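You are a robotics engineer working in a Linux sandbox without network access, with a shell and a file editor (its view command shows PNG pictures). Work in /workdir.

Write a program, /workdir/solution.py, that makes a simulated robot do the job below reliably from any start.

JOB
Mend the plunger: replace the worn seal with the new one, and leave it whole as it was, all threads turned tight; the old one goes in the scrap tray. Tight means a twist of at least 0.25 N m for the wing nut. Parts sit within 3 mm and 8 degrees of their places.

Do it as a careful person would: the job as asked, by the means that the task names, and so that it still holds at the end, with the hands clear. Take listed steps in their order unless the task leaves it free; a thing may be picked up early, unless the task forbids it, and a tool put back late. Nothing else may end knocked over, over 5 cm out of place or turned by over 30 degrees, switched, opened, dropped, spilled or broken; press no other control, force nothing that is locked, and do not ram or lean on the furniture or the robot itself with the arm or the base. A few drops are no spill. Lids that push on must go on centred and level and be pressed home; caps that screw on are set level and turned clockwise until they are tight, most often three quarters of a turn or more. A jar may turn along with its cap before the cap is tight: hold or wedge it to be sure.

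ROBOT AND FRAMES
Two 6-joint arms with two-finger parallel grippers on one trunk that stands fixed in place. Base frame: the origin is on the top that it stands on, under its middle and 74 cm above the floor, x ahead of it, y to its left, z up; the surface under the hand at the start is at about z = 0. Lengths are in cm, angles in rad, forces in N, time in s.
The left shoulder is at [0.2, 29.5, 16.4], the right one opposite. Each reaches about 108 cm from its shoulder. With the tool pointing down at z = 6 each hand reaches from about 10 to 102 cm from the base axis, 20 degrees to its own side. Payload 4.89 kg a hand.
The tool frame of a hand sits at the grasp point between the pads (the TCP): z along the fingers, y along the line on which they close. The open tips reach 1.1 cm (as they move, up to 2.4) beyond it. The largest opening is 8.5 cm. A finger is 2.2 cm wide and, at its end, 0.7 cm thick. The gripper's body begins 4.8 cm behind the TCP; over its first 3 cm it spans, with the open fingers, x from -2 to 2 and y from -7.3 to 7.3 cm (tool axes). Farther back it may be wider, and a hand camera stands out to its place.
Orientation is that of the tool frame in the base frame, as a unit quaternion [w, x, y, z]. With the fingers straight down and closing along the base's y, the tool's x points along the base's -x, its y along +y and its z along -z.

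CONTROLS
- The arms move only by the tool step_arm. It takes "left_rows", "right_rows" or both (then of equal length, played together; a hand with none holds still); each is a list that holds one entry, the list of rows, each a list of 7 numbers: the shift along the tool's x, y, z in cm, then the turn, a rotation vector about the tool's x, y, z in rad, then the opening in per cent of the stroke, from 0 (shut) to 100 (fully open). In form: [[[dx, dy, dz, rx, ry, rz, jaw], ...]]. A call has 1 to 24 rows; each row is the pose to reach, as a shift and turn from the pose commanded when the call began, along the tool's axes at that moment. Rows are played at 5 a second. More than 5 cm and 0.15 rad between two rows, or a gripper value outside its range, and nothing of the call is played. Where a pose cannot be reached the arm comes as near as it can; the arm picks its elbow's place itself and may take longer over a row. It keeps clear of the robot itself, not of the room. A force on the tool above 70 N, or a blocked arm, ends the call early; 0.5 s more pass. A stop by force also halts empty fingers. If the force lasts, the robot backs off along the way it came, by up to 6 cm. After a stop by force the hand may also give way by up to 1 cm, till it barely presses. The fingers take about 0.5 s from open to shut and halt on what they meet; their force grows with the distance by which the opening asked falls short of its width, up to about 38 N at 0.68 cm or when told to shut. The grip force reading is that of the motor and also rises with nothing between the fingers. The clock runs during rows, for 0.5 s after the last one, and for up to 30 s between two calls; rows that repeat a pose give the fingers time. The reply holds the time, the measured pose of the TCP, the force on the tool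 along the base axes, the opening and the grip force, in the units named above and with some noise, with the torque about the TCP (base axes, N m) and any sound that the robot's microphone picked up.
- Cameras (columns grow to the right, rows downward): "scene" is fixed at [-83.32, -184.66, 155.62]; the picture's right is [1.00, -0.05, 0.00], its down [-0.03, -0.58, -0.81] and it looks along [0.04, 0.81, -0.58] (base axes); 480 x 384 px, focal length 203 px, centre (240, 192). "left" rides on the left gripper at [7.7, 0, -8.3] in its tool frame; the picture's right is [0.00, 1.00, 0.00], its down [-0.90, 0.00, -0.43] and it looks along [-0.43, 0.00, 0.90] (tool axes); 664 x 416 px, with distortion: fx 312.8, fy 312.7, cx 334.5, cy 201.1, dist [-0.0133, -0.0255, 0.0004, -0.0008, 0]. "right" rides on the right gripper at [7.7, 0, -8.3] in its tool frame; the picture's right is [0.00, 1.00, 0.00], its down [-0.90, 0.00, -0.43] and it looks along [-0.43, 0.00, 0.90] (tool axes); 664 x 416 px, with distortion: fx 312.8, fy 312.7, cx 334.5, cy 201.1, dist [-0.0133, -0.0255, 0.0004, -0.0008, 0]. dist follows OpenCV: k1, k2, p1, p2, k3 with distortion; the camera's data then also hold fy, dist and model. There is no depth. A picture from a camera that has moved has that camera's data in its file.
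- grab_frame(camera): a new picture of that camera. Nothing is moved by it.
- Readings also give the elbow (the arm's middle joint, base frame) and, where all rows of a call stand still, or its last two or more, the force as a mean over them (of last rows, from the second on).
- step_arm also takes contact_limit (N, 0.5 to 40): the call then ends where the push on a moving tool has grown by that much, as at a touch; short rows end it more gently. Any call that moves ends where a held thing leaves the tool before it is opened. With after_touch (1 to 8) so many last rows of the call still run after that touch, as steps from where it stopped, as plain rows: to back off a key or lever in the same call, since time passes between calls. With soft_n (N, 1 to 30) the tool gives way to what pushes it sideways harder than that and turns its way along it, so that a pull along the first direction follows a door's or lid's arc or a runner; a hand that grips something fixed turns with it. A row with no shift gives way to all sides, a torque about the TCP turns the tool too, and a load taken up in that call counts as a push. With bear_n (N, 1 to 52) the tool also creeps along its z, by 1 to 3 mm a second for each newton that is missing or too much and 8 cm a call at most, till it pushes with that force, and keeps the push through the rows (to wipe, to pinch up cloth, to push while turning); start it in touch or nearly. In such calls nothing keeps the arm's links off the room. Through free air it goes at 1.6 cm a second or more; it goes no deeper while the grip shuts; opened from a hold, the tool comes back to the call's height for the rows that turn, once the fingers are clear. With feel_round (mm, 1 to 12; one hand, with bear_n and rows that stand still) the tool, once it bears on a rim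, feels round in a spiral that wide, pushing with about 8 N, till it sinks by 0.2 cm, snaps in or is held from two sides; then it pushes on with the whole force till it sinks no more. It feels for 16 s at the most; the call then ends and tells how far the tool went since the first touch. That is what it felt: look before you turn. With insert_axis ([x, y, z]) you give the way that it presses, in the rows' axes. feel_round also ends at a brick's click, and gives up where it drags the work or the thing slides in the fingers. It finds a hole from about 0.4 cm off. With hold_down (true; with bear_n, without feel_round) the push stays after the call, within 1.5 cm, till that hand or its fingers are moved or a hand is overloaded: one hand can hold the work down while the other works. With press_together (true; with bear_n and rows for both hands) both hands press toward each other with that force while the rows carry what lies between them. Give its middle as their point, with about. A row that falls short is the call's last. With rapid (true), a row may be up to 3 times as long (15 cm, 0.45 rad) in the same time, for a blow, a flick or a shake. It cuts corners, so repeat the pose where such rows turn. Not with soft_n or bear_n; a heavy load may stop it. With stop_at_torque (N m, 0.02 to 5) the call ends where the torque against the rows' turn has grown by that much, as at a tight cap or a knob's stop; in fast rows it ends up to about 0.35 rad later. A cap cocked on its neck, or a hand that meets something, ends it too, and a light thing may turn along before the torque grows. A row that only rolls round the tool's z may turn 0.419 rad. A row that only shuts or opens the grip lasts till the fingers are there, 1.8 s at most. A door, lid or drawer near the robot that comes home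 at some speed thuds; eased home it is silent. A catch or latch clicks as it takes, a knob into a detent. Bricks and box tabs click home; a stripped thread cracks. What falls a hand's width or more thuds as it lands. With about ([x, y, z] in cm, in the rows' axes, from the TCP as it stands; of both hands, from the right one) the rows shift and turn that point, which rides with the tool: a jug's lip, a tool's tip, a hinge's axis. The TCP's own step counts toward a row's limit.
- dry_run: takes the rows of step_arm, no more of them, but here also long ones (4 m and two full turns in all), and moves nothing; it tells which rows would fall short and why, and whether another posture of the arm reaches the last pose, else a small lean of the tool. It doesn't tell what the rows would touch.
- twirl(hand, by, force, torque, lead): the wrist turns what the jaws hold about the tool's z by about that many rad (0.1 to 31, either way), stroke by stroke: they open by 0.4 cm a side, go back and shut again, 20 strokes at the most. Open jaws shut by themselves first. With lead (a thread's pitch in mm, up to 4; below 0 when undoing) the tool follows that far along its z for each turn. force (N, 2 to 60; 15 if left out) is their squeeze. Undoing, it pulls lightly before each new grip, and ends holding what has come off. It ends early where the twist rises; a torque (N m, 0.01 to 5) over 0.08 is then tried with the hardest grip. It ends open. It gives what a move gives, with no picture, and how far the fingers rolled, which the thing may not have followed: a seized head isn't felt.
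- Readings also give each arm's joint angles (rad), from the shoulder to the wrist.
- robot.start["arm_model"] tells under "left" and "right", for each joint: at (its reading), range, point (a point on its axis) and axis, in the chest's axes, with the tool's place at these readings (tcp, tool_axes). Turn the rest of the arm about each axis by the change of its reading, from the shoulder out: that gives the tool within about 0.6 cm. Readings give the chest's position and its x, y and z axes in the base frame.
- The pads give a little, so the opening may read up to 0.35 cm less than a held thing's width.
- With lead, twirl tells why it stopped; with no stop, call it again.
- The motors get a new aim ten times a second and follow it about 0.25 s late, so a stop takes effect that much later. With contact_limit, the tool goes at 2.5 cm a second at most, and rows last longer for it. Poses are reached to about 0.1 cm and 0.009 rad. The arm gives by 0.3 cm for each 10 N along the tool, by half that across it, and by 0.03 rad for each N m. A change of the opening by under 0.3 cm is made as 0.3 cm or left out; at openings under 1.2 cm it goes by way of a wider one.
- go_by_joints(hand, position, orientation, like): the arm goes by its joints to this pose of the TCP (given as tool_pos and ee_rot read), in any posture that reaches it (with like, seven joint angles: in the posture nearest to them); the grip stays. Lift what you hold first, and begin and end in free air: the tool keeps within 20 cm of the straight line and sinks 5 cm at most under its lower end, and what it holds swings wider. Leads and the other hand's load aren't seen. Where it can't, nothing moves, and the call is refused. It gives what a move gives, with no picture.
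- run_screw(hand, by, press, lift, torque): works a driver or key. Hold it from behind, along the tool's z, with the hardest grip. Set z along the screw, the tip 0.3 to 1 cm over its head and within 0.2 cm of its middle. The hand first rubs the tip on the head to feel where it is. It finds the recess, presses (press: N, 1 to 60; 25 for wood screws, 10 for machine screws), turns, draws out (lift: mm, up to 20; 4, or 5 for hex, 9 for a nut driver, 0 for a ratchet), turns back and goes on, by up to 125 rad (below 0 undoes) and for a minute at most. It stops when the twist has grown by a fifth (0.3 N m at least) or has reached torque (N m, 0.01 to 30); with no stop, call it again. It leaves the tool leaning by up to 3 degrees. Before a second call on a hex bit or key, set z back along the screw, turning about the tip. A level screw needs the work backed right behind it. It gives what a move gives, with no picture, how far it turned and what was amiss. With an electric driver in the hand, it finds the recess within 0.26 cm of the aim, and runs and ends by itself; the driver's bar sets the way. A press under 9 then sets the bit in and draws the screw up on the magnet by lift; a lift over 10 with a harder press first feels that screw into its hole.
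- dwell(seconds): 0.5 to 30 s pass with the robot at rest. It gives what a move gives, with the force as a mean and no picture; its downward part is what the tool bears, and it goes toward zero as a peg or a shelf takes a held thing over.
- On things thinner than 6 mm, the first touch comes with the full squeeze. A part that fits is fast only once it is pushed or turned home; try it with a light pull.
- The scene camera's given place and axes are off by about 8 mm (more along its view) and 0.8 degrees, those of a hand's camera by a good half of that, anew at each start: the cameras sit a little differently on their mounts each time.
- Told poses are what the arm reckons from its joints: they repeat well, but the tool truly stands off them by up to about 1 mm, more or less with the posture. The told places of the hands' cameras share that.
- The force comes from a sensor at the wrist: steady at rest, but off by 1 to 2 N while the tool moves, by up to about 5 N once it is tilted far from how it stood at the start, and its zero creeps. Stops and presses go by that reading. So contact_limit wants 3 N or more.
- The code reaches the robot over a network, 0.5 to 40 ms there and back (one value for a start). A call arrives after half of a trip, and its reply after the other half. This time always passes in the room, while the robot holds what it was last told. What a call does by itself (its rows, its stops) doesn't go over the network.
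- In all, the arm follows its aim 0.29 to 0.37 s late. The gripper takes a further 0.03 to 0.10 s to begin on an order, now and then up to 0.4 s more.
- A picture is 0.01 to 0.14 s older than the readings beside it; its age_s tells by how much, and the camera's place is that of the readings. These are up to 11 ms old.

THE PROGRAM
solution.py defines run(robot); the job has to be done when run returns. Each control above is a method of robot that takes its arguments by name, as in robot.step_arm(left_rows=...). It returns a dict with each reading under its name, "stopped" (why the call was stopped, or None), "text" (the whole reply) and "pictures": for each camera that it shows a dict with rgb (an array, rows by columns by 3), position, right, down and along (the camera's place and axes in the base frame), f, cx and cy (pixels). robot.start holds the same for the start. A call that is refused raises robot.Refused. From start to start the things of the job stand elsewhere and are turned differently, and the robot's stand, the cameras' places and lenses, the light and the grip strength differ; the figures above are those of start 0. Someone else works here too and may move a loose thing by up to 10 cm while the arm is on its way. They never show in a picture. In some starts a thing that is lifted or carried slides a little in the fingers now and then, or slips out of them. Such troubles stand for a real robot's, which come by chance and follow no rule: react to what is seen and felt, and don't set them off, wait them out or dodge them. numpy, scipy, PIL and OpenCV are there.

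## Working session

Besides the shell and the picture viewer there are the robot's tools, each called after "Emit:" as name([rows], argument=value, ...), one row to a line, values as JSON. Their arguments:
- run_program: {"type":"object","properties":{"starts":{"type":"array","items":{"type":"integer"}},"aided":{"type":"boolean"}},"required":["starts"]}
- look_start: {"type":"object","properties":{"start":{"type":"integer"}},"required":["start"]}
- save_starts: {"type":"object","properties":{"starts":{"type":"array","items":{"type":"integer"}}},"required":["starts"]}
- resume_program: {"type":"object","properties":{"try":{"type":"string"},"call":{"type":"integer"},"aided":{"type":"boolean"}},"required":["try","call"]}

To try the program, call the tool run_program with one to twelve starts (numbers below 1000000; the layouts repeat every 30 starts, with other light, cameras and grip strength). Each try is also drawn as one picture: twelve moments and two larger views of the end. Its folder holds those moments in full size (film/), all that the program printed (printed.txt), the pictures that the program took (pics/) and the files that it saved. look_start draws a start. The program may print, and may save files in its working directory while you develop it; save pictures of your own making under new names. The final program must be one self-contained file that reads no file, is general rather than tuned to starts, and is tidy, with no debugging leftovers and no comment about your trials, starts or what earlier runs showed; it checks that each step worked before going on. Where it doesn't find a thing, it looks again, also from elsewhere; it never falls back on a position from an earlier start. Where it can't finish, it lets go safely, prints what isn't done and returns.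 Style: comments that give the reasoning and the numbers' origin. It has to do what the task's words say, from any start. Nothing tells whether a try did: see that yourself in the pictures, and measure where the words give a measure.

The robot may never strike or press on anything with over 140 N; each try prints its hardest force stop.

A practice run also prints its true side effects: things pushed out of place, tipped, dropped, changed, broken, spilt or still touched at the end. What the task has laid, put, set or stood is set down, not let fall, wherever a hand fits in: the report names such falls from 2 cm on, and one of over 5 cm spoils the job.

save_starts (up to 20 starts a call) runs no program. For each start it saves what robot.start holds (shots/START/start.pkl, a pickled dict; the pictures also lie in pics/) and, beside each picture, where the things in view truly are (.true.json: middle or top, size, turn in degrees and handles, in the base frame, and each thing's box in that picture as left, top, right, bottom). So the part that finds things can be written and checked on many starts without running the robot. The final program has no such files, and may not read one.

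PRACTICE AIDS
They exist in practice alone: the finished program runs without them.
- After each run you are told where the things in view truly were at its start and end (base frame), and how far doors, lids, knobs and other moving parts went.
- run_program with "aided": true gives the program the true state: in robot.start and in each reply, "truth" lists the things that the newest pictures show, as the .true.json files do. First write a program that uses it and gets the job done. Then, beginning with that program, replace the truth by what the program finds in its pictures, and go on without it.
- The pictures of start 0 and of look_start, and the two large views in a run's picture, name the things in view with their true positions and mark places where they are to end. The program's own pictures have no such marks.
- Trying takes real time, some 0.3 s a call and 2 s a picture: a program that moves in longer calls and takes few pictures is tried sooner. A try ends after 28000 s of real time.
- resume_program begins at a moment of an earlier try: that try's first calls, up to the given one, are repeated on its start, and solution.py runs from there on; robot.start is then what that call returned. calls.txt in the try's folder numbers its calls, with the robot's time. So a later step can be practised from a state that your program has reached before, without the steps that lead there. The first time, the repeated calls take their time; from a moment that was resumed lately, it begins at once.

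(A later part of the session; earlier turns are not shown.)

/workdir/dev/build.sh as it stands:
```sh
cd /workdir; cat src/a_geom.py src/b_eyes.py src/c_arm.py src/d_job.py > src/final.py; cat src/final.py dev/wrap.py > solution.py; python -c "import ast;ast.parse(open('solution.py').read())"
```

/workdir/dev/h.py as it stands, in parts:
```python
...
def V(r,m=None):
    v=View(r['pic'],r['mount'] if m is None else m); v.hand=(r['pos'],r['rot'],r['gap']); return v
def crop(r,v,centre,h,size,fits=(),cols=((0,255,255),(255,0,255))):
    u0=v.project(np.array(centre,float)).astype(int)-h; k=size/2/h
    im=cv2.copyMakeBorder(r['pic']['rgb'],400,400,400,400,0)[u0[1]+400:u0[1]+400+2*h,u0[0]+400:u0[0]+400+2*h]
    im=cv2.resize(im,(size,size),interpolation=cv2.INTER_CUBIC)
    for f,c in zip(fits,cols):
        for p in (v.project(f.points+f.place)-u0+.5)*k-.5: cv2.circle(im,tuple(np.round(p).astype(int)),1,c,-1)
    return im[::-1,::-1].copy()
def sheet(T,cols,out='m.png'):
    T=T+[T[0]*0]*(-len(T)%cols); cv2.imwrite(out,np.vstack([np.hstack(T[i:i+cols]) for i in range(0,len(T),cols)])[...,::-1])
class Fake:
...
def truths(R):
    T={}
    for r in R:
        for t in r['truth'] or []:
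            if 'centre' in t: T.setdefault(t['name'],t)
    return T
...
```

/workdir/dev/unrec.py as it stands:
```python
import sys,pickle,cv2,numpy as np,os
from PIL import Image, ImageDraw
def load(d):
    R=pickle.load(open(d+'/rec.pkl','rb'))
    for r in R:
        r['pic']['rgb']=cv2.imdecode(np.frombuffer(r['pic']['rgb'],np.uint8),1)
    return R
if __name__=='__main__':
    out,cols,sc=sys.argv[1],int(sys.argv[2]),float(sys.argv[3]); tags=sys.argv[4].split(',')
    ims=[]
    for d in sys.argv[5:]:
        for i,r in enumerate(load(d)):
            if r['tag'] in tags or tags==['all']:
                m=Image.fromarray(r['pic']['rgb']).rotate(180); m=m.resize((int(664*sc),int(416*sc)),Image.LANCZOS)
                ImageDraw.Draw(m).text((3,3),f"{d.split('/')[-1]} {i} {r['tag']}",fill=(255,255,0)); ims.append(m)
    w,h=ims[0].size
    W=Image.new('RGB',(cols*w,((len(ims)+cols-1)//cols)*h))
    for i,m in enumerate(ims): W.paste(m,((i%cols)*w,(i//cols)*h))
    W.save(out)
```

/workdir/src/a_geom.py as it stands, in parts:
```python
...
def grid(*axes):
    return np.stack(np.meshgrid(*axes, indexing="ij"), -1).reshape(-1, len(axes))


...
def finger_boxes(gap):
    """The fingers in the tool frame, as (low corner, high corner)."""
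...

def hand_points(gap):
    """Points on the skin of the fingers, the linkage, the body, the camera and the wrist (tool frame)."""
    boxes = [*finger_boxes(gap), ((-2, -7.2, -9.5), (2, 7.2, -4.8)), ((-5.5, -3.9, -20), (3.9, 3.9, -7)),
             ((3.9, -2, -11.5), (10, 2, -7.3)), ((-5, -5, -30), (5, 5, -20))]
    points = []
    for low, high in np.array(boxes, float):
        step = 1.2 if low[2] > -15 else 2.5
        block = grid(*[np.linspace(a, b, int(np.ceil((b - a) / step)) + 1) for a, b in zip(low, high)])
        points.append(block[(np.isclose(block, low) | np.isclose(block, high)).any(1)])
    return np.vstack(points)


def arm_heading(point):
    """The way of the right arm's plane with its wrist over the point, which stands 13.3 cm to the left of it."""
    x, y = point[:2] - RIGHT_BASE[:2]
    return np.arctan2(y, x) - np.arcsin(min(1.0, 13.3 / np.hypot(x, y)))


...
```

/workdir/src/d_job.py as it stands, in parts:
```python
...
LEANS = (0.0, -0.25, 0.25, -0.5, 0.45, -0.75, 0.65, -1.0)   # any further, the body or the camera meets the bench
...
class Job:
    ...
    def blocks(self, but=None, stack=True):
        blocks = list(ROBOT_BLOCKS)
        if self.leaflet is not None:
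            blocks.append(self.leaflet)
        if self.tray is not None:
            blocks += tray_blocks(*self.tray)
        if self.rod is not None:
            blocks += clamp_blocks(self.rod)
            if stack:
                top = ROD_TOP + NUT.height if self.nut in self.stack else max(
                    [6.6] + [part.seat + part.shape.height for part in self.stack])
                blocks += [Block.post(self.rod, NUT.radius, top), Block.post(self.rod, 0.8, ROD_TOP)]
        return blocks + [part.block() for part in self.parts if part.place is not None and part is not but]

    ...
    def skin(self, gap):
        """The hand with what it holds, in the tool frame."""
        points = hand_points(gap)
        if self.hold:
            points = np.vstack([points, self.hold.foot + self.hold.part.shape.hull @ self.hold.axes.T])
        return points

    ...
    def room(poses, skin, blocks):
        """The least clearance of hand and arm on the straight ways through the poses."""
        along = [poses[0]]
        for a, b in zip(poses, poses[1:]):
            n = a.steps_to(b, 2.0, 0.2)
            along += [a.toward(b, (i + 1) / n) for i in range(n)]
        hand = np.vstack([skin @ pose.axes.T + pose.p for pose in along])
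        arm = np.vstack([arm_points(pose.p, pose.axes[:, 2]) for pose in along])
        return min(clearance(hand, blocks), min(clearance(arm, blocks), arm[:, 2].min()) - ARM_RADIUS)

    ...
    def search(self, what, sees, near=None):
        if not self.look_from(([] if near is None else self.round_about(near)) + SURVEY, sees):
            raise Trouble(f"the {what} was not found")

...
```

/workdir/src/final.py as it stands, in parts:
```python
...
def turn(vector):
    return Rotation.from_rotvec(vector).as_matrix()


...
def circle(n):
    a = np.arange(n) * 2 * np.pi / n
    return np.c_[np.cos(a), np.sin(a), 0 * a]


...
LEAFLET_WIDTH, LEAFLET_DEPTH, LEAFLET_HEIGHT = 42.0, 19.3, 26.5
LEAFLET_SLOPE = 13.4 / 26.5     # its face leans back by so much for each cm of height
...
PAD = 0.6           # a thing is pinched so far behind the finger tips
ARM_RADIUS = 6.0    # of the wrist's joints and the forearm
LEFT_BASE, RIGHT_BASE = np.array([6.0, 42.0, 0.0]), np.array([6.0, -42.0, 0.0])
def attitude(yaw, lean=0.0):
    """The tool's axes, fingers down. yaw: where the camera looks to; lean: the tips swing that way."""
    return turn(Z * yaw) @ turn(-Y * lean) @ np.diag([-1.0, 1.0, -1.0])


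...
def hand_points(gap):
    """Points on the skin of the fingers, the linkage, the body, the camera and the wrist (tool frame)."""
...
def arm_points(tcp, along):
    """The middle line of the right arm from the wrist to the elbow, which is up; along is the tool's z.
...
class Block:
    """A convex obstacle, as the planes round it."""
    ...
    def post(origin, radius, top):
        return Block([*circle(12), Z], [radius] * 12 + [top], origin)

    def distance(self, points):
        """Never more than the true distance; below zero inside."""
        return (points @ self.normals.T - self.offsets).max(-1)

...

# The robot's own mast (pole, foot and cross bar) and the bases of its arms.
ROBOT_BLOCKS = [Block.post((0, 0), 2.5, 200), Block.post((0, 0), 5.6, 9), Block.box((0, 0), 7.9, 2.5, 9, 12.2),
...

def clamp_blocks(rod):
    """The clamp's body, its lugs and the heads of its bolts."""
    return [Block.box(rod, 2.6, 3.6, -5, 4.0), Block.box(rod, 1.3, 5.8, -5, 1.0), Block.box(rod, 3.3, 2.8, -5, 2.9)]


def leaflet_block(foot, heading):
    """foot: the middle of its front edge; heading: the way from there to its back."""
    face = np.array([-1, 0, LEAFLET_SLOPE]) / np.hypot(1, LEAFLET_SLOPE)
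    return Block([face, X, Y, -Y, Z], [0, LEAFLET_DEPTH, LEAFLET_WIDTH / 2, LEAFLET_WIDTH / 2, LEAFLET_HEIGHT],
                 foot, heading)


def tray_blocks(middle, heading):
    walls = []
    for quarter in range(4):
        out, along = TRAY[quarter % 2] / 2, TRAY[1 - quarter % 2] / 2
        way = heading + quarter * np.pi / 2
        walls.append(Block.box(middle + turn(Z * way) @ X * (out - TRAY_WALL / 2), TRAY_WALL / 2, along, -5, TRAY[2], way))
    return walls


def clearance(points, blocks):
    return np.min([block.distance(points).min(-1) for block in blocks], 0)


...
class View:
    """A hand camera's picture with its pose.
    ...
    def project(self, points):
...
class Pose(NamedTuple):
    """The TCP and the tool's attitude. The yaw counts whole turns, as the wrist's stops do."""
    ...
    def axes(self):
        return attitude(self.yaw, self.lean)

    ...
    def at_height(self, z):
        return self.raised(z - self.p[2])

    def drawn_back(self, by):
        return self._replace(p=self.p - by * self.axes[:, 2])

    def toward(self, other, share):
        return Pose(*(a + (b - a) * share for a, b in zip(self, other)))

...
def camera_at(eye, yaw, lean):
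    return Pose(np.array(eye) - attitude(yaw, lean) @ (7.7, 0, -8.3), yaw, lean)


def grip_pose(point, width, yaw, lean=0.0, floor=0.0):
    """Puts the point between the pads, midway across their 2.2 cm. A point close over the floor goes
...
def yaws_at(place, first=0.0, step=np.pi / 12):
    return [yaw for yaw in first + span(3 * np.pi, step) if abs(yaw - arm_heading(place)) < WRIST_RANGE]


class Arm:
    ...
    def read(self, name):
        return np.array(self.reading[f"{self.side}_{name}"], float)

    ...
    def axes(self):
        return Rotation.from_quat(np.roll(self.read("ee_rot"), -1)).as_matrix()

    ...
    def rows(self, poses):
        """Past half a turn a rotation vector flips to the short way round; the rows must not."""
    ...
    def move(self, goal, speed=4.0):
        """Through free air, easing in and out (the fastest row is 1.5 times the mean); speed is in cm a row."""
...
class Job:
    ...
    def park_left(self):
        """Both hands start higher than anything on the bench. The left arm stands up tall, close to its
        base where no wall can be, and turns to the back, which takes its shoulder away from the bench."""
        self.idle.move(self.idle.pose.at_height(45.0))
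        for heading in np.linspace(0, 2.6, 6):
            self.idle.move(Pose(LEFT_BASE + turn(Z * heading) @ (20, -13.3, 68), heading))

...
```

```bash
cd /workdir; tail -10 /tmp/bash_jobs.1000/0b8470701d6d/stdout | cut -c1-150; grep -E "stop|approach" runs/021_start19/log.txt | tail -3 | cut -c1-220; cat > dev/t14.py <<'E'
exec(open('dev/h.py').read())
def setup(k):
    T=truths(load(f'data/c{k}')); j=Job(Fake())
    j.rod=np.array([*T['follower']['centre'][:2],0]); L=T['leaflet']; lh=np.radians(L['yaw']+90)
    j.leaflet=leaflet_block(np.array(L['centre'])*(1,1,0)-turn(Z*lh)@X*9.65,lh)
    j.tray=(np.array(T['scrap tray']['centre'])*(1,1,0),np.radians(T['scrap tray']['yaw']))
    j.new.place=np.array(T['new seal']['centre'])*(1,1,0); j.arm.pose=Pose(j.rod+20.5*Z,0.5); j.stack=[]
    return j
if __name__=='__main__':
  j=setup(28); B=j.blocks(but=j.new); sk=j.skin(6.4); out=[]
  for yaw in np.arange(-3.1,3.15,0.1):
    for lean in np.arange(-1,.7,.1):
        p=grip_pose(*j.new.pinch,yaw,lean); h=np.vstack([sk@q.axes.T+q.p for q in (p,p.drawn_back(3),p.drawn_back(7))])
        d=[b.distance(h).min() for b in B]; a=arm_points(p.p,p.axes[:,2])
        out.append((min(d),yaw,lean,np.argmin(d),clearance(a,B[:3])-6,clearance(a,B[4:5])-6,a[:,2].min()))
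  out.sort(reverse=True)
  print(np.array(out[:25]))
E
python3 dev/t14.py
```

```text
13 P0.76 [0.09 0.64] [-0.18  0.05] t0.0 w0.59 0.88/135 0.32/3 0.84/83 | [-0.17 -0.03] t0.0 w0.47 0.90/138 0.06/-18 0.79/72 19s
14 P0.73 [0.04 0.64] [-0.13  0.02] t0.0 w0.60 0.88/132 0.46/22 0.82/78 | [-0.17  0.01] t0.0 w0.46 0.92/146 0.08/-17 0.89/89 16s
15 P0.74 [0.12 0.68] [-0.07 -0.16] t0.0 w0.54 0.86/129 0.40/14 0.78/74 | [ 0.06 -0.17] t0.0 w0.46 0.88/137 0.16/-13 0.85/83 19s
16 P0.62 [0.15 0.77] [0.05 0.24] t0.0 w0.55 0.84/124 0.29/-1 0.80/75 | [-0.07  0.02] t0.0 w0.56 0.88/136 0.27/-5 0.84/82 19s
17 P0.75 [0.03 0.69] [0.18 0.11] t0.0 w0.51 0.82/122 0.25/-6 0.81/78 | [ 0.05 -0.05] t0.0 w0.52 0.88/134 0.05/-19 0.80/75 20s
18 P0.60 [0.15 0.74] [-0.22  0.12] t0.0 w0.68 0.88/137 0.41/19 0.86/88 | [-0.07  0.03] t0.0 w0.62 0.88/135 0.29/-2 0.81/75 21s
19 P0.62 [0.22 0.79] [ 0.06 -0.29] t0.0 w0.69 0.89/136 0.40/15 0.85/83 | [ 0.05 -0.19] t0.0 w0.55 0.90/143 0.04/-20 0.87/86 21s
20 P0.76 [0.08 0.63] [ 0.21 -0.26] t0.0 w0.57 0.88/137 0.06/-19 0.86/88 | [ 0.07 -0.17] t0.0 w0.53 0.89/135 0.22/-6 0.78/72 18s
21 P0.73 [0.2  0.76] [-0.31 -0.06] t0.0 w0.64 0.86/128 0.42/13 0.82/79 | [ 0.   -0.18] t0.0 w0.53 0.89/138 0.06/-18 0.83/80 16s
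22 P0.64 [0.09 0.68] [ 0.04 -0.02] t0.0 w0.46 0.84/125 0.22/-8 0.83/80 | [-0.03 -0.19] t0.0 w0.51 0.87/132 0.09/-16 0.78/72 18s
  File "solution.py", line 1288, in approach
    p = _appr(s, *a, **k); log('  approach', p and (p.p, round(p.yaw, 2), round(p.lean, 2))); return p
  File "solution.py", line 771, in approach
[[ 0.32  2.7   0.4  14.    6.61  5.58 24.81]
 [ 0.19 -1.4  -0.7   1.   10.47 -3.47 17.1 ]
 [ 0.19 -1.4  -0.8  12.   12.32 -5.28 15.29]
 [ 0.13  1.8   0.6  12.    8.31 -1.98 19.23]
 [ 0.08 -1.3  -0.6  10.    8.16 -1.91 19.51]
 [-0.    2.5   0.3   2.    7.48  4.51 25.68]
 [-0.02  2.4   0.3   2.    7.32  4.12 25.44]
 [-0.04 -1.3  -0.5   2.    6.11 -0.49 21.02]
 [-0.04  1.9   0.5  13.    5.9  -0.3  21.33]
 [-0.06 -1.5  -0.8   1.   12.31 -5.78 14.32]
 [-0.09 -1.3  -0.8  12.   11.92 -4.4  16.36]
 [-0.11 -1.3  -0.9  12.   13.57 -6.07 14.83]
 [-0.13  1.9   0.6  13.    7.91 -1.73 19.92]
 [-0.13 -1.2  -0.6  13.    7.71 -1.49 20.21]
 [-0.13  1.8   0.5   1.    6.24 -0.58 20.81]
 [-0.16  2.6   0.3   2.    7.48  5.18 25.68]
 [-0.16  2.6   0.4  14.    6.61  4.63 24.81]
 [-0.16 -1.4  -0.6   1.    8.47 -2.01 18.86]
 [-0.19 -1.3  -0.7  12.   10.11 -2.71 17.94]
 [-0.22  1.9   0.4   2.    6.34  1.28 22.65]
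 [-0.25  0.2  -0.4   2.    6.61 10.04 24.81]
 [-0.25  0.   -0.4   2.    6.61  8.2  24.81]
 [-0.25 -0.2  -0.4   2.    6.61  7.57 24.81]
 [-0.25 -0.4  -0.4   2.    6.61  5.99 24.81]
 [-0.25 -0.5  -0.4   2.    6.61  5.02 24.81]]
```

```bash
cd /workdir; cat > dev/t15.py <<'E'
src=open('dev/t14.py').read(); exec(src[:src.index("if __name__")])
j=setup(28); B=j.blocks(but=j.new); s=j.new.place
def test(name,gen,gap):
    sk=j.skin(gap); out=[]
    for yaw in np.arange(-1.5,4,np.pi/12):
        for lean in LEANS:
            for k,ps in enumerate(gen(yaw,lean)):
                h=np.vstack([sk@q.axes.T+q.p for q in ps+[ps[0].drawn_back(3),ps[0].drawn_back(7)]]); d=[b.distance(h).min() for b in B]; a=arm_points(ps[0].p,ps[0].axes[:,2])
                out.append((min(d),yaw,lean,k,np.argmin(d),clearance(a,B[4:5])-6))
    out.sort(reverse=True); print(name); print(np.array(out[:6]))
test('wall',lambda y,l:[[grip_pose(s+1.3*Z+k*2.45*attitude(y,l)[:,1],.3,y,l)] for k in (-1,1)],2.0)
test('hook',lambda y,l:[[grip_pose(s+1.3*Z+.8*u,0,y,l)] for u in circle(4)],0)
test('push',lambda y,l:[[grip_pose(s+.9*Z+u*d,0,y,l) for d in (-4.2,-1,2)] for u in circle(12)],0)
R=load('data/021_start28'); T=[]
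for i in (1,3,4,6):
    r=R[i]; T.append(crop(r,V(r,R[-1]['mount']),(6,-1,5),130,400))
sheet(T,4)
E
python3 dev/t15.py
```

```text
wall
[[ 1.1   2.17  0.65  1.   13.   -1.65]
 [ 0.89  1.38  0.65  0.    1.   -3.21]
 [ 0.86 -0.98 -0.75  0.   10.   -2.43]
 [ 0.86 -1.24 -1.    0.    1.   -9.28]
 [ 0.85  2.17  0.45  1.    2.    0.09]
 [ 0.79  1.9   0.65  1.    1.   -3.78]]
hook
[[ 1.59 -1.5  -0.75  3.    2.   -6.35]
 [ 1.57  1.64  0.65  3.   13.   -4.3 ]
 [ 1.13  1.64  0.65  0.   13.   -3.17]
 [ 1.09 -1.5  -0.75  2.    1.   -5.53]
 [ 1.01 -1.24 -1.    3.   10.   -7.81]
 [ 0.98 -1.5  -0.75  0.   13.   -5.11]]
push
[[  0.3   -1.5   -0.75   1.    13.    -8.1 ]
 [  0.22  -1.5   -0.75   2.     1.   -10.39]
 [  0.18   1.64   0.65   1.    13.    -5.65]
 [  0.13  -1.24  -1.     5.    10.    -6.21]
 [  0.07  -1.24  -0.75   5.    10.    -3.69]
 [ -0.     1.9    0.65   5.    13.    -2.48]]
```

View /workdir/m.png

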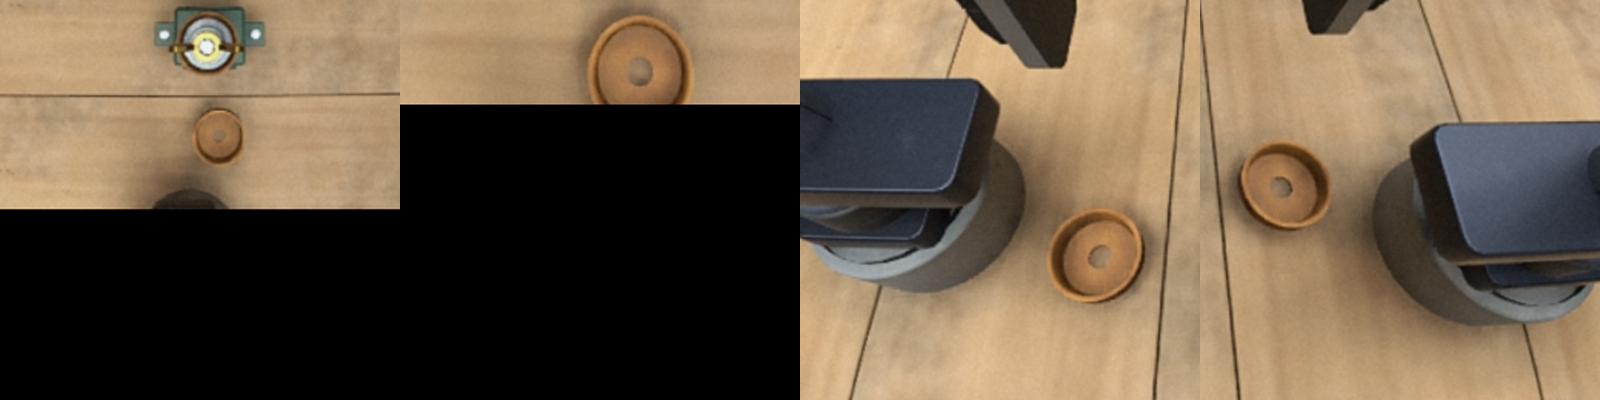

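```bash
cd /workdir; cat > dev/e13.py <<'E'
import pickle
def run(robot):
    np.set_printoptions(precision=2,suppress=True)
    j=Job(robot); a=j.arm; L=j.idle; out=[]
    def shot(tag):
        p=robot.grab_frame(camera='left')['pictures']['left']; out.append(dict(tag=tag,pic=p,pos=a.position,rot=a.axes,gap=a.gap))
    L.move(L.pose.at_height(45)); a.move(a.pose.at_height(45))
    a.move(Pose(np.array([36.,-22,36]),0.0)); a.opening=6.4
    L.move(camera_at((36,18,48),-np.pi/2,0.95))
    for yaw in (0,np.pi/4,np.pi/2,np.pi*.75):
        a.move(a.pose._replace(yaw=yaw)); shot(yaw)
    L.move(camera_at((14,30,22),-np.pi/2-.3,0.75)); shot('mast')
    L.move(L.pose.at_height(45))
    L.move(Pose(np.array([50.,10,45]),0.))
    pickle.dump(out,open('hand.pkl','wb'))
    j.park_left(); print(L.position,L.read('joint angles'),L.read('elbow'),L.reading['time'])
E
cat src/final.py dev/e13.py > solution.py
```

```text
(no output)
```

Emit:
run_program(starts=[14], aided=true)

```text
start 14: the program crashed; ended at 25 s after 13 calls; force stops 0; side effects: none; picture: runs/024_start14/film.png
truly, at the start (base frame, cm): brass spacer middle [30.0, -12.0, 8.4], turned -90.0 degrees; seal middle [30.0, -12.0, 10.6], turned -90.0 degrees; follower middle [30.0, -12.0, 11.5], turned -90.0 degrees; wing nut middle [30.0, -12.0, 14.2], turned -90.0 degrees; worn seal middle [30.0, -12.0, 7.4], turned -90.0 degrees; scrap tray top [43.7, 18.4, 0.4], turned -111.0 degrees; scrap tray middle [43.7, 18.4, 1.2], turned -111.0 degrees; leaflet middle [57.7, -22.0, 13.3], turned -98.0 degrees
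truly, at the end (base frame, cm): new seal middle [15.7, -28.2, 0.8], turned 161.0 degrees; brass spacer middle [30.0, -12.0, 8.4], turned -90.0 degrees; seal middle [30.0, -12.0, 10.6], turned -90.0 degrees; follower middle [30.0, -12.0, 11.5], turned -90.0 degrees; wing nut middle [30.0, -12.0, 14.2], turned -90.0 degrees; worn seal middle [30.0, -12.0, 7.4], turned -90.0 degrees; scrap tray top [43.7, 18.4, 0.4], turned -111.0 degrees; leaflet middle [57.7, -22.0, 13.3], turned -98.0 degrees; scrap tray middle [43.7, 18.4, 1.2], turned -111.0 degrees
Traceback (most recent call last):
  File "solution.py", line 1499, in run
    L.move(camera_at((14,30,22),-np.pi/2-.3,0.75)); shot('mast')
    ~~~~~~^^^^^^^^^^^^^^^^^^^^^^^^^^^^^^^^^^^^^^^^
  File "solution.py", line 714, in move
    raise Trouble(f"the {self.side} arm did not get to {np.round(there.p, 1)}")
<run_path>.Trouble: the left arm did not get to [10.7 19.2 21.2]
```

```bash
cd /workdir; ls runs/024_start14/pics; cat > dev/t16.py <<'E'
exec(open('dev/h.py').read())
import json,glob
from PIL import Image
T=[]
fs=sorted(glob.glob('runs/024_start14/pics/*left.png'))[-4:]
for f,yaw in zip(fs,(0,np.pi/4,np.pi/2,np.pi*.75)):
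    p=json.load(open(f[:-4]+'.json')); p['rgb']=np.array(Image.open(f).convert('RGB'))
    v=View(p,np.zeros(6)); c=np.array([36.,-22,46]); h=120; size=760; k=size/2/h
    u0=v.project(c).astype(int)-h
    im=cv2.copyMakeBorder(p['rgb'],400,400,400,400,0)[u0[1]+400:u0[1]+400+2*h,u0[0]+400:u0[0]+400+2*h]
    im=cv2.resize(im,(size,size),interpolation=cv2.INTER_CUBIC); im=(255*(im/255)**.6).astype(np.uint8)
    P=hand_points(6.4)@attitude(yaw).T+(36,-22,36)
    for q in (v.project(P)-u0+.5)*k-.5: cv2.circle(im,tuple(np.round(q).astype(int)),1,(0,255,255),-1)
    T.append(im[::-1,::-1].copy())
sheet([T[0],T[2]],2)
E
python3 dev/t16.py
```

```text
000_left.json
000_left.png
000_right.json
000_right.png
000_scene.json
000_scene.png
008_left.json
008_left.png
010_left.json
010_left.png
013_left.json
013_left.png
015_left.json
015_left.png
```

View /workdir/m.png

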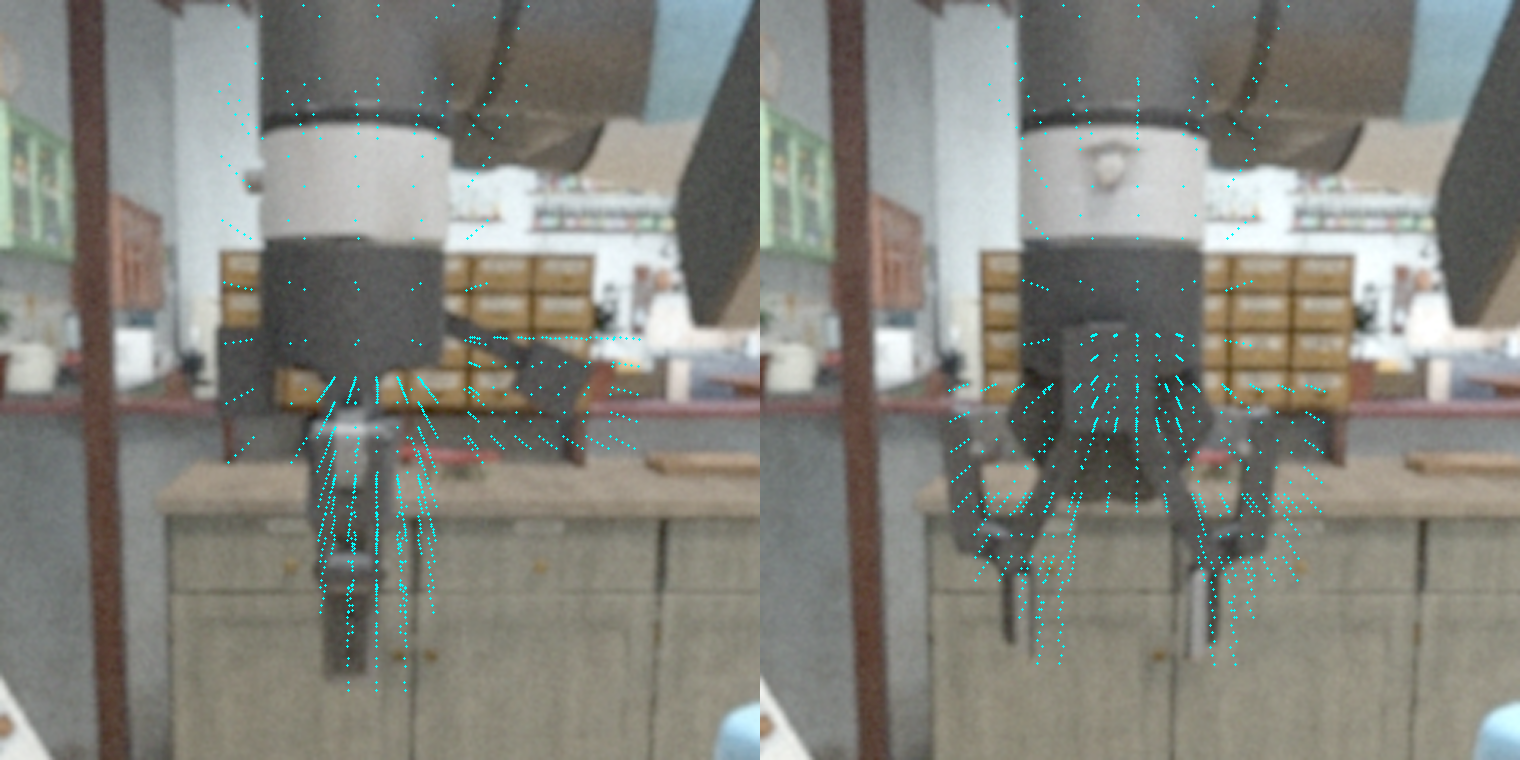

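```bash
cd /workdir; python3 - <<'E'
p='src/a_geom.py'; s=open(p).read()
a=s.index('def hand_points'); b=s.index('def arm_heading')
s=s[:a]+'''def hand_points(gap):
    """Points on the skin of the hand (tool frame), as the other hand's camera shows it: the fingers, their
    linkage, a box on the back, the camera with its bracket, and the round body and wrist."""
    wide = 6.2 + 0.13 * gap
    boxes = [*finger_boxes(gap), ((-2, -wide, -9.8), (2, wide, -4.8)), ((-5.6, -1.7, -12.7), (-2, 1.7, -8.3)),
             ((2, -2.2, -13), (9.9, 2.2, -7.9))]
    points = [circle(20) * (3.9 if z < 17 else 4.6) - z * Z for z in np.arange(9.8, 24, 1.2)]
    for low, high in np.array(boxes, float):
        block = grid(*[np.linspace(a, b, int(np.ceil((b - a) / 1.2)) + 1) for a, b in zip(low, high)])
        points.append(block[(np.isclose(block, low) | np.isclose(block, high)).any(1)])
    return np.vstack(points)


'''+s[b:]
open(p,'w').write(s)
E
sh dev/build.sh; cat > dev/t17.py <<'E'
exec(open('dev/h.py').read())
def line(im,v,u0,k,P,c):
    q=(v.project(P)-u0+.5)*k-.5; cv2.polylines(im,[np.round(q).astype(np.int32)],False,c,1)
def box(im,v,u0,k,lo,hi,c):
    P=grid(*zip(lo,hi))
    for i in range(8):
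        for b in (1,2,4):
            if not i&b: line(im,v,u0,k,np.linspace(P[i],P[i|b],6),c)
T=[]
for d,idx in [('021_start28',4),('021_start28',5),('021_start4',5),('021_start19',6)]:
    R=load('data/'+d); r=R[idx]; v=V(r,R[-1]['mount']); h=150; size=420; k=size/2/h
    u0=v.project(np.array([4.,0,6])).astype(int)-h
    im=cv2.copyMakeBorder(r['pic']['rgb'],400,400,400,400,0)[u0[1]+400:u0[1]+400+2*h,u0[0]+400:u0[0]+400+2*h]
    im=cv2.resize(im,(size,size),interpolation=cv2.INTER_CUBIC); im=(255*(im/255)**.55).astype(np.uint8)
    box(im,v,u0,k,(0,-2.5,9),(7.9,2.5,12.2),(0,255,255))
    for z,c in ((0,(255,0,255)),(4,(255,255,0))): line(im,v,u0,k,circle(40)*5.6+z*Z,c)
    T.append(im[::-1,::-1].copy())
sheet(T,4)
E
python3 dev/t17.py; python3 dev/t14.py | head -12
```

```text
[[ 0.43  2.7   0.4  14.    6.61  5.58 24.81]
 [ 0.4  -1.5  -1.   12.   15.06 -9.54 10.15]
 [ 0.3  -1.5  -0.9   1.   13.86 -7.65 12.24]
 [ 0.24 -1.4  -1.   12.   15.41 -8.92 11.74]
 [ 0.22  2.8   0.4  13.    6.61  6.57 24.81]
 [ 0.19 -1.4  -0.7   1.   10.47 -3.47 17.1 ]
 [ 0.19 -1.4  -0.8  12.   12.32 -5.28 15.29]
 [ 0.14 -2.6   0.4   2.    6.08 10.78 24.81]
 [ 0.13  1.8   0.6  12.    8.31 -1.98 19.23]
 [ 0.13 -0.2  -0.4   2.    6.61  7.57 24.81]
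 [ 0.13 -0.3  -0.4   2.    6.61  6.99 24.81]
 [ 0.13 -0.4  -0.4   2.    6.61  5.99 24.81]
```

View /workdir/m.png

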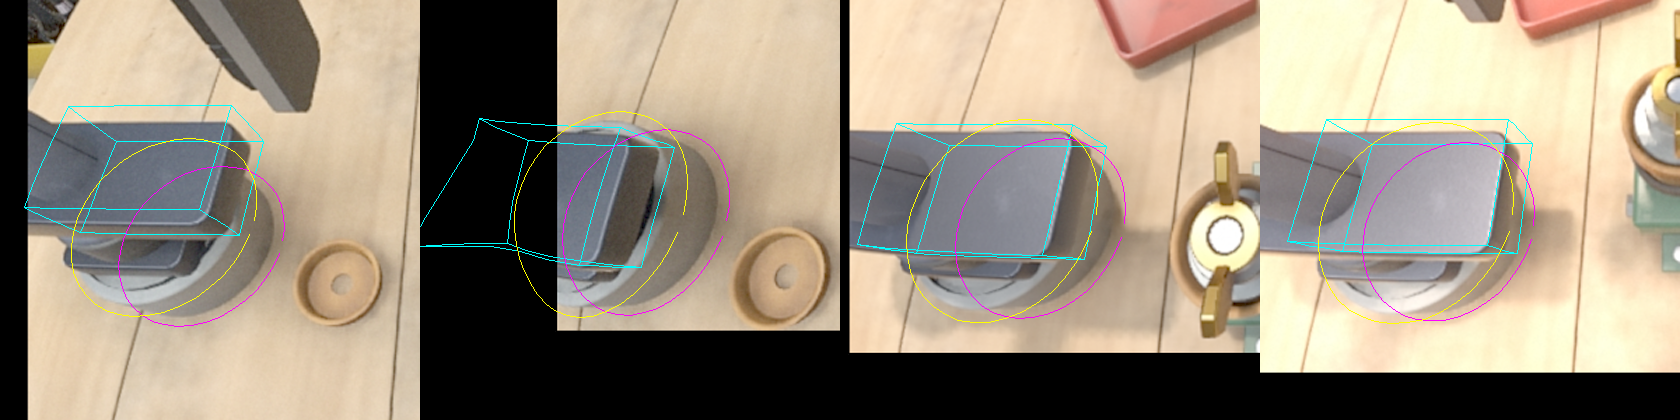

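```bash
cd /workdir; ls shots | head -3; python3 - <<'E'
import pickle,glob
for f in sorted(glob.glob('shots/*/start.pkl'))[:30]:
    s=pickle.load(open(f,'rb')); print(f.split('/')[1],s['chest position'],s['chest axes'][0][1],[round(x,1) for x in s['arm_model']['right']['joints'][0]['point']] if 'joints' in s['arm_model']['right'] else '',end=' | ')
print(); print(str(s['arm_model']['right'])[:600])
E
python3 - <<'E'
p='/workdir/src/a_geom.py'; s=open(p).read()
a=s.index("# The robot's own mast"); b=s.index('def clamp_blocks')
s=s[:a]+'''# The robot's own mast (pole, foot, swivel and cross bar) and the bases of its arms.
ROBOT_BLOCKS = [Block.post((0, 0), 2.5, 200), Block.post((0, 0), 5.5, 4.5), Block.box((0, 0), 3.8, 3.8, 0, 9),
                Block.box((0, 0), 7.9, 2.5, 9, 12.2), Block.post(LEFT_BASE, 8, 23)]
OWN_BASE = Block.post(RIGHT_BASE, 8, 23)


'''+s[b:]
a=s.index("def leaflet_block"); b=s.index('def tray_blocks')
s=s[:a]+'''def leaflet_block(foot, heading):
    """foot: the middle of its front edge; heading: the way from there to its back."""
    corners = np.array([(x, side * LEAFLET_WIDTH / 2, z) for side in (-1, 1) for x, z in
                        ((0, 0), (LEAFLET_DEPTH, 0), (LEAFLET_SLOPE * LEAFLET_HEIGHT, LEAFLET_HEIGHT))])
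    ways = np.array([way for way in grid(*[(-1, 0, 1)] * 3) if way.any()]) @ turn(Y * np.arctan(LEAFLET_SLOPE)).T
    ways /= np.linalg.norm(ways, axis=1, keepdims=True)
    return Block(ways, (ways @ corners.T).max(1), foot, heading)


'''+s[b:]
s=s.replace("ARM_RADIUS = 6.0    # of the wrist's joints and the forearm","ARM_RADIUS = 5.5    # of the wrist's joints and the forearm")
open(p,'w').write(s)
p='/workdir/src/d_job.py'; s=open(p).read()
s=s.replace("        blocks = list(ROBOT_BLOCKS)\n","        blocks = ROBOT_BLOCKS + [OWN_BASE]\n")
s=s.replace('''        return min(clearance(hand, blocks), min(clearance(arm, blocks), arm[:, 2].min()) - ARM_RADIUS)''','''        for_arm = clearance(arm, [block for block in blocks if block is not OWN_BASE])     # it minds that itself
        return min(clearance(hand, blocks), min(for_arm, arm[:, 2].min()) - ARM_RADIUS)''')
open(p,'w').write(s)
E
sh dev/build.sh; cat > dev/e14.py <<'E'
import re
def run(robot):
    np.set_printoptions(precision=2,suppress=True)
    j=Job(robot); a=j.arm; L=j.idle
    j.park_left(); print(L.position,L.read('joint angles'),L.read('elbow'),L.reading['time'])
    a.move(a.pose.at_height(45)); j.rod=np.array([20.,-2,0]); j.stack=[]; s=np.array([10.1,-2.9,0]); j.new.place=s
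    a.move(Pose(np.array([20.,-5,30]),1.0)); B=j.blocks(but=j.new)
    def test(name,gen,gap):
        sk=j.skin(gap); out=[]; a.opening=gap
        for yaw in yaws_at(s):
            for lean in (0,-.25,.25,-.4,.4,-.55,.55,.65,-.75,-1):
                for k,p in enumerate(gen(yaw,lean)):
                    out.append((j.room([p,p.drawn_back(7)],sk,B),len(out),k,p))
        out.sort(reverse=True); print(name)
        for room,_,k,p in out[:22]:
            h=p.drawn_back(7); legs=[a.pose.toward(h.at_height(25),t/4) for t in (1,2,3,4)]+[h,p]
            x=robot.dry_run(**a.rows(legs))['text']; q=re.search(r'\(row (\d): (.*?); short by (.*?) cm',x)
            print(' %.2f yaw %.2f lean %.2f k%d'%(room,p.yaw,p.lean,k),q.group(1)+' '+q.group(2)[-24:]+' '+q.group(3) if q else 'ok' if 'fall short' not in x else x[:80])
    test('plain',lambda y,l:[grip_pose(*j.new.pinch,y,l)],6.4)
    test('wall',lambda y,l:[grip_pose(s+1.3*Z+k*2.45*attitude(y,l)[:,1],.3,y,l,0.4) for k in (-1,1)],2.0)
E
cat src/final.py dev/e14.py > solution.py
```

```text
0
1
10
0 [0.03, 0.01, 16.41] 0.0004  | 1 [-0.01, 0.01, 16.39] 0.0  | 10 [0.01, 0.0, 16.4] 0.0  | 11 [0.01, -0.01, 16.41] 0.0004  | 12 [0.01, 0.0, 16.39] 0.0  | 13 [-0.01, 0.01, 16.4] 0.0  | 14 [0.0, 0.0, 16.39] 0.0004  | 15 [-0.02, -0.01, 16.39] 0.0  | 16 [-0.02, -0.01, 16.41] 0.0  | 17 [0.0, 0.0, 16.41] 0.0004  | 18 [0.0, -0.01, 16.41] 0.0  | 19 [0.0, -0.01, 16.39] 0.0  | 2 [-0.0, 0.0, 16.4] 0.0004  | 20 [-0.01, -0.0, 16.41] 0.0  | 21 [-0.01, 0.01, 16.4] 0.0  | 22 [-0.0, 0.01, 16.4] 0.0  | 23 [0.0, 0.01, 16.4] 0.0004  | 24 [0.0, -0.0, 16.41] 0.0004  | 25 [0.01, 0.01, 16.4] 0.0  | 26 [0.0, 0.0, 16.4] 0.0  | 27 [-0.0, -0.0, 16.41] 0.0  | 28 [-0.01, 0.0, 16.4] 0.0  | 29 [-0.01, 0.01, 16.4] 0.0004  | 3 [-0.0, -0.01, 16.39] 0.0  | 4 [-0.01,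 -0.01, 16.4] 0.0  | 5 [-0.0, 0.0, 16.39] 0.0  | 6 [0.01, -0.01, 16.4] 0.0  | 7 [-0.01, 0.01, 16.4] 0.0  | 8 [0.01, -0.01, 16.39] 0.0  | 9 [0.01, 0.0, 16.41] 0.0  | 
{'at': [-0.23056, -0.32306, 0.0, 1.61583, 1.29381, 1.56992, -0.22986], 'range': [[-2.96706, 2.96706], [-1.65806, 1.95477], [0.0, 0.0], [0.03491, 2.86234], [-1.15192, 4.76475], [-2.96706, 2.96706], [-3.05433, 3.05433]], 'point': [[6.0, -42.0, 0.0], [9.15, -28.57, 0.0], [9.15, -28.57, 0.0], [-6.97, -38.24, 40.31], [29.72, -46.85, 51.06], [32.63, -34.49, 51.06], [42.37, -36.76, 41.07]], 'axis': [[0.0, 0.0, 1.0], [0.2285, 0.9735, 0.0], [0.0, 0.0, 0.0], [0.2285, 0.9735, 0.0], [-0.2285, -0.9735, 0.0], [-0.9735, 0.2285, -0.0009], [0.0011, 0.0006, -1.0]], 'slides': [False, False, False, False, False, 
```

Emit:
run_program(starts=[28], aided=true)

```text
start 28: the program ran to its end; ended at 26 s after 53 calls; force stops 0; side effects: none; picture: runs/025_start28/film.png
truly, at the start (base frame, cm): scrap tray top [21.2, 31.9, 0.4], turned -98.0 degrees; leaflet middle [44.1, -22.1, 13.3], turned -72.0 degrees
truly, at the end (base frame, cm): new seal middle [10.1, -2.9, 0.8], turned -126.0 degrees; brass spacer middle [20.0, -2.0, 8.4], turned -90.0 degrees; seal middle [20.0, -2.0, 10.6], turned -90.0 degrees; follower middle [20.0, -2.0, 11.5], turned -90.0 degrees; wing nut middle [20.0, -2.0, 14.2], turned -90.0 degrees; worn seal middle [20.0, -2.0, 7.4], turned -90.0 degrees; scrap tray top [21.2, 31.9, 0.4], turned -98.0 degrees; leaflet middle [44.1, -22.1, 13.3], turned -72.0 degrees
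[-4.24 63.71 68.04] [-2.6  -0.21  0.    0.72  0.5   1.57 -0.  ] [13.98 38.01 58.  ] 17.1
plain
 0.20 yaw 1.83 lean 0.40 k0 ok
 0.16 yaw 3.67 lean 0.40 k0 ok
 0.13 yaw 1.83 lean 0.55 k0 5 ld meet the robot's body 0.5
 0.13 yaw -1.31 lean -0.55 k0 5 ld meet the robot's body 0.5
 0.13 yaw -0.26 lean -0.40 k0 ok
 -0.03 yaw 1.83 lean 0.65 k0 5 ld meet the robot's body 4.2
 -0.06 yaw 0.52 lean -0.40 k0 ok
 -0.09 yaw -1.31 lean -0.75 k0 5 ld meet the robot's body 6.7
 -0.09 yaw -0.52 lean -0.40 k0 ok
 -0.09 yaw 2.62 lean 0.40 k0 ok
 -0.10 yaw 1.57 lean 0.65 k0 5 ld meet the robot's body 7.8
 -0.10 yaw 1.57 lean 0.55 k0 5 ld meet the robot's body 3.6
 -0.10 yaw -1.57 lean -0.75 k0 5 ld meet the robot's body 10.8
 -0.10 yaw -1.57 lean -0.55 k0 5 ld meet the robot's body 3.6
 -0.19 yaw 2.88 lean 0.40 k0 ok
 -0.20 yaw 2.88 lean 0.25 k0 ok
 -0.20 yaw 2.36 lean 0.25 k0 ok
 -0.20 yaw 2.09 lean 0.25 k0 ok
 -0.20 yaw 1.83 lean 0.25 k0 ok
 -0.20 yaw 2.62 lean 0.25 k0 ok
 -0.27 yaw -1.31 lean -0.40 k0 ok
 -0.28 yaw 0.52 lean -0.55 k0 ok
wall
 1.15 yaw -1.05 lean -0.75 k0 5 ld meet the robot's body 1.6
 1.09 yaw 2.09 lean 0.65 k1 6 ld meet the robot's body 6.6
 1.07 yaw 1.31 lean 0.65 k0 5 ld meet the robot's body 8.3
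 1.05 yaw -1.05 lean -0.55 k0 ok
 1.05 yaw 2.09 lean 0.55 k1 ok
 0.99 yaw -0.79 lean -0.55 k0 ok
 0.99 yaw 2.36 lean 0.55 k1 ok
 0.88 yaw 2.88 lean 0.40 k1 ok
 0.88 yaw 2.36 lean 0.40 k1 ok
 0.88 yaw 2.62 lean 0.40 k1 ok
 0.85 yaw -1.05 lean -1.00 k0 5 ld meet the robot's body 4.0
 0.83 yaw 2.09 lean 0.40 k1 ok
 0.73 yaw 2.36 lean 0.65 k1 ok
 0.72 yaw -0.79 lean -0.75 k0 ok
 0.67 yaw -1.31 lean -1.00 k0 5 ld meet the robot's body 13.8
 0.66 yaw 1.05 lean 0.65 k0 5 ld meet the robot's body 7.4
 0.65 yaw 0.00 lean -0.25 k0 ok
 0.65 yaw 0.00 lean -0.40 k0 ok
 0.64 yaw -0.52 lean -0.40 k0 ok
 0.64 yaw -1.57 lean -0.75 k1 5 ld meet the robot's body 9.3
 0.63 yaw 1.31 lean 0.55 k0 5 ld meet the robot's body 3.8
 0.55 yaw 2.62 lean 0.55 k1 ok
```

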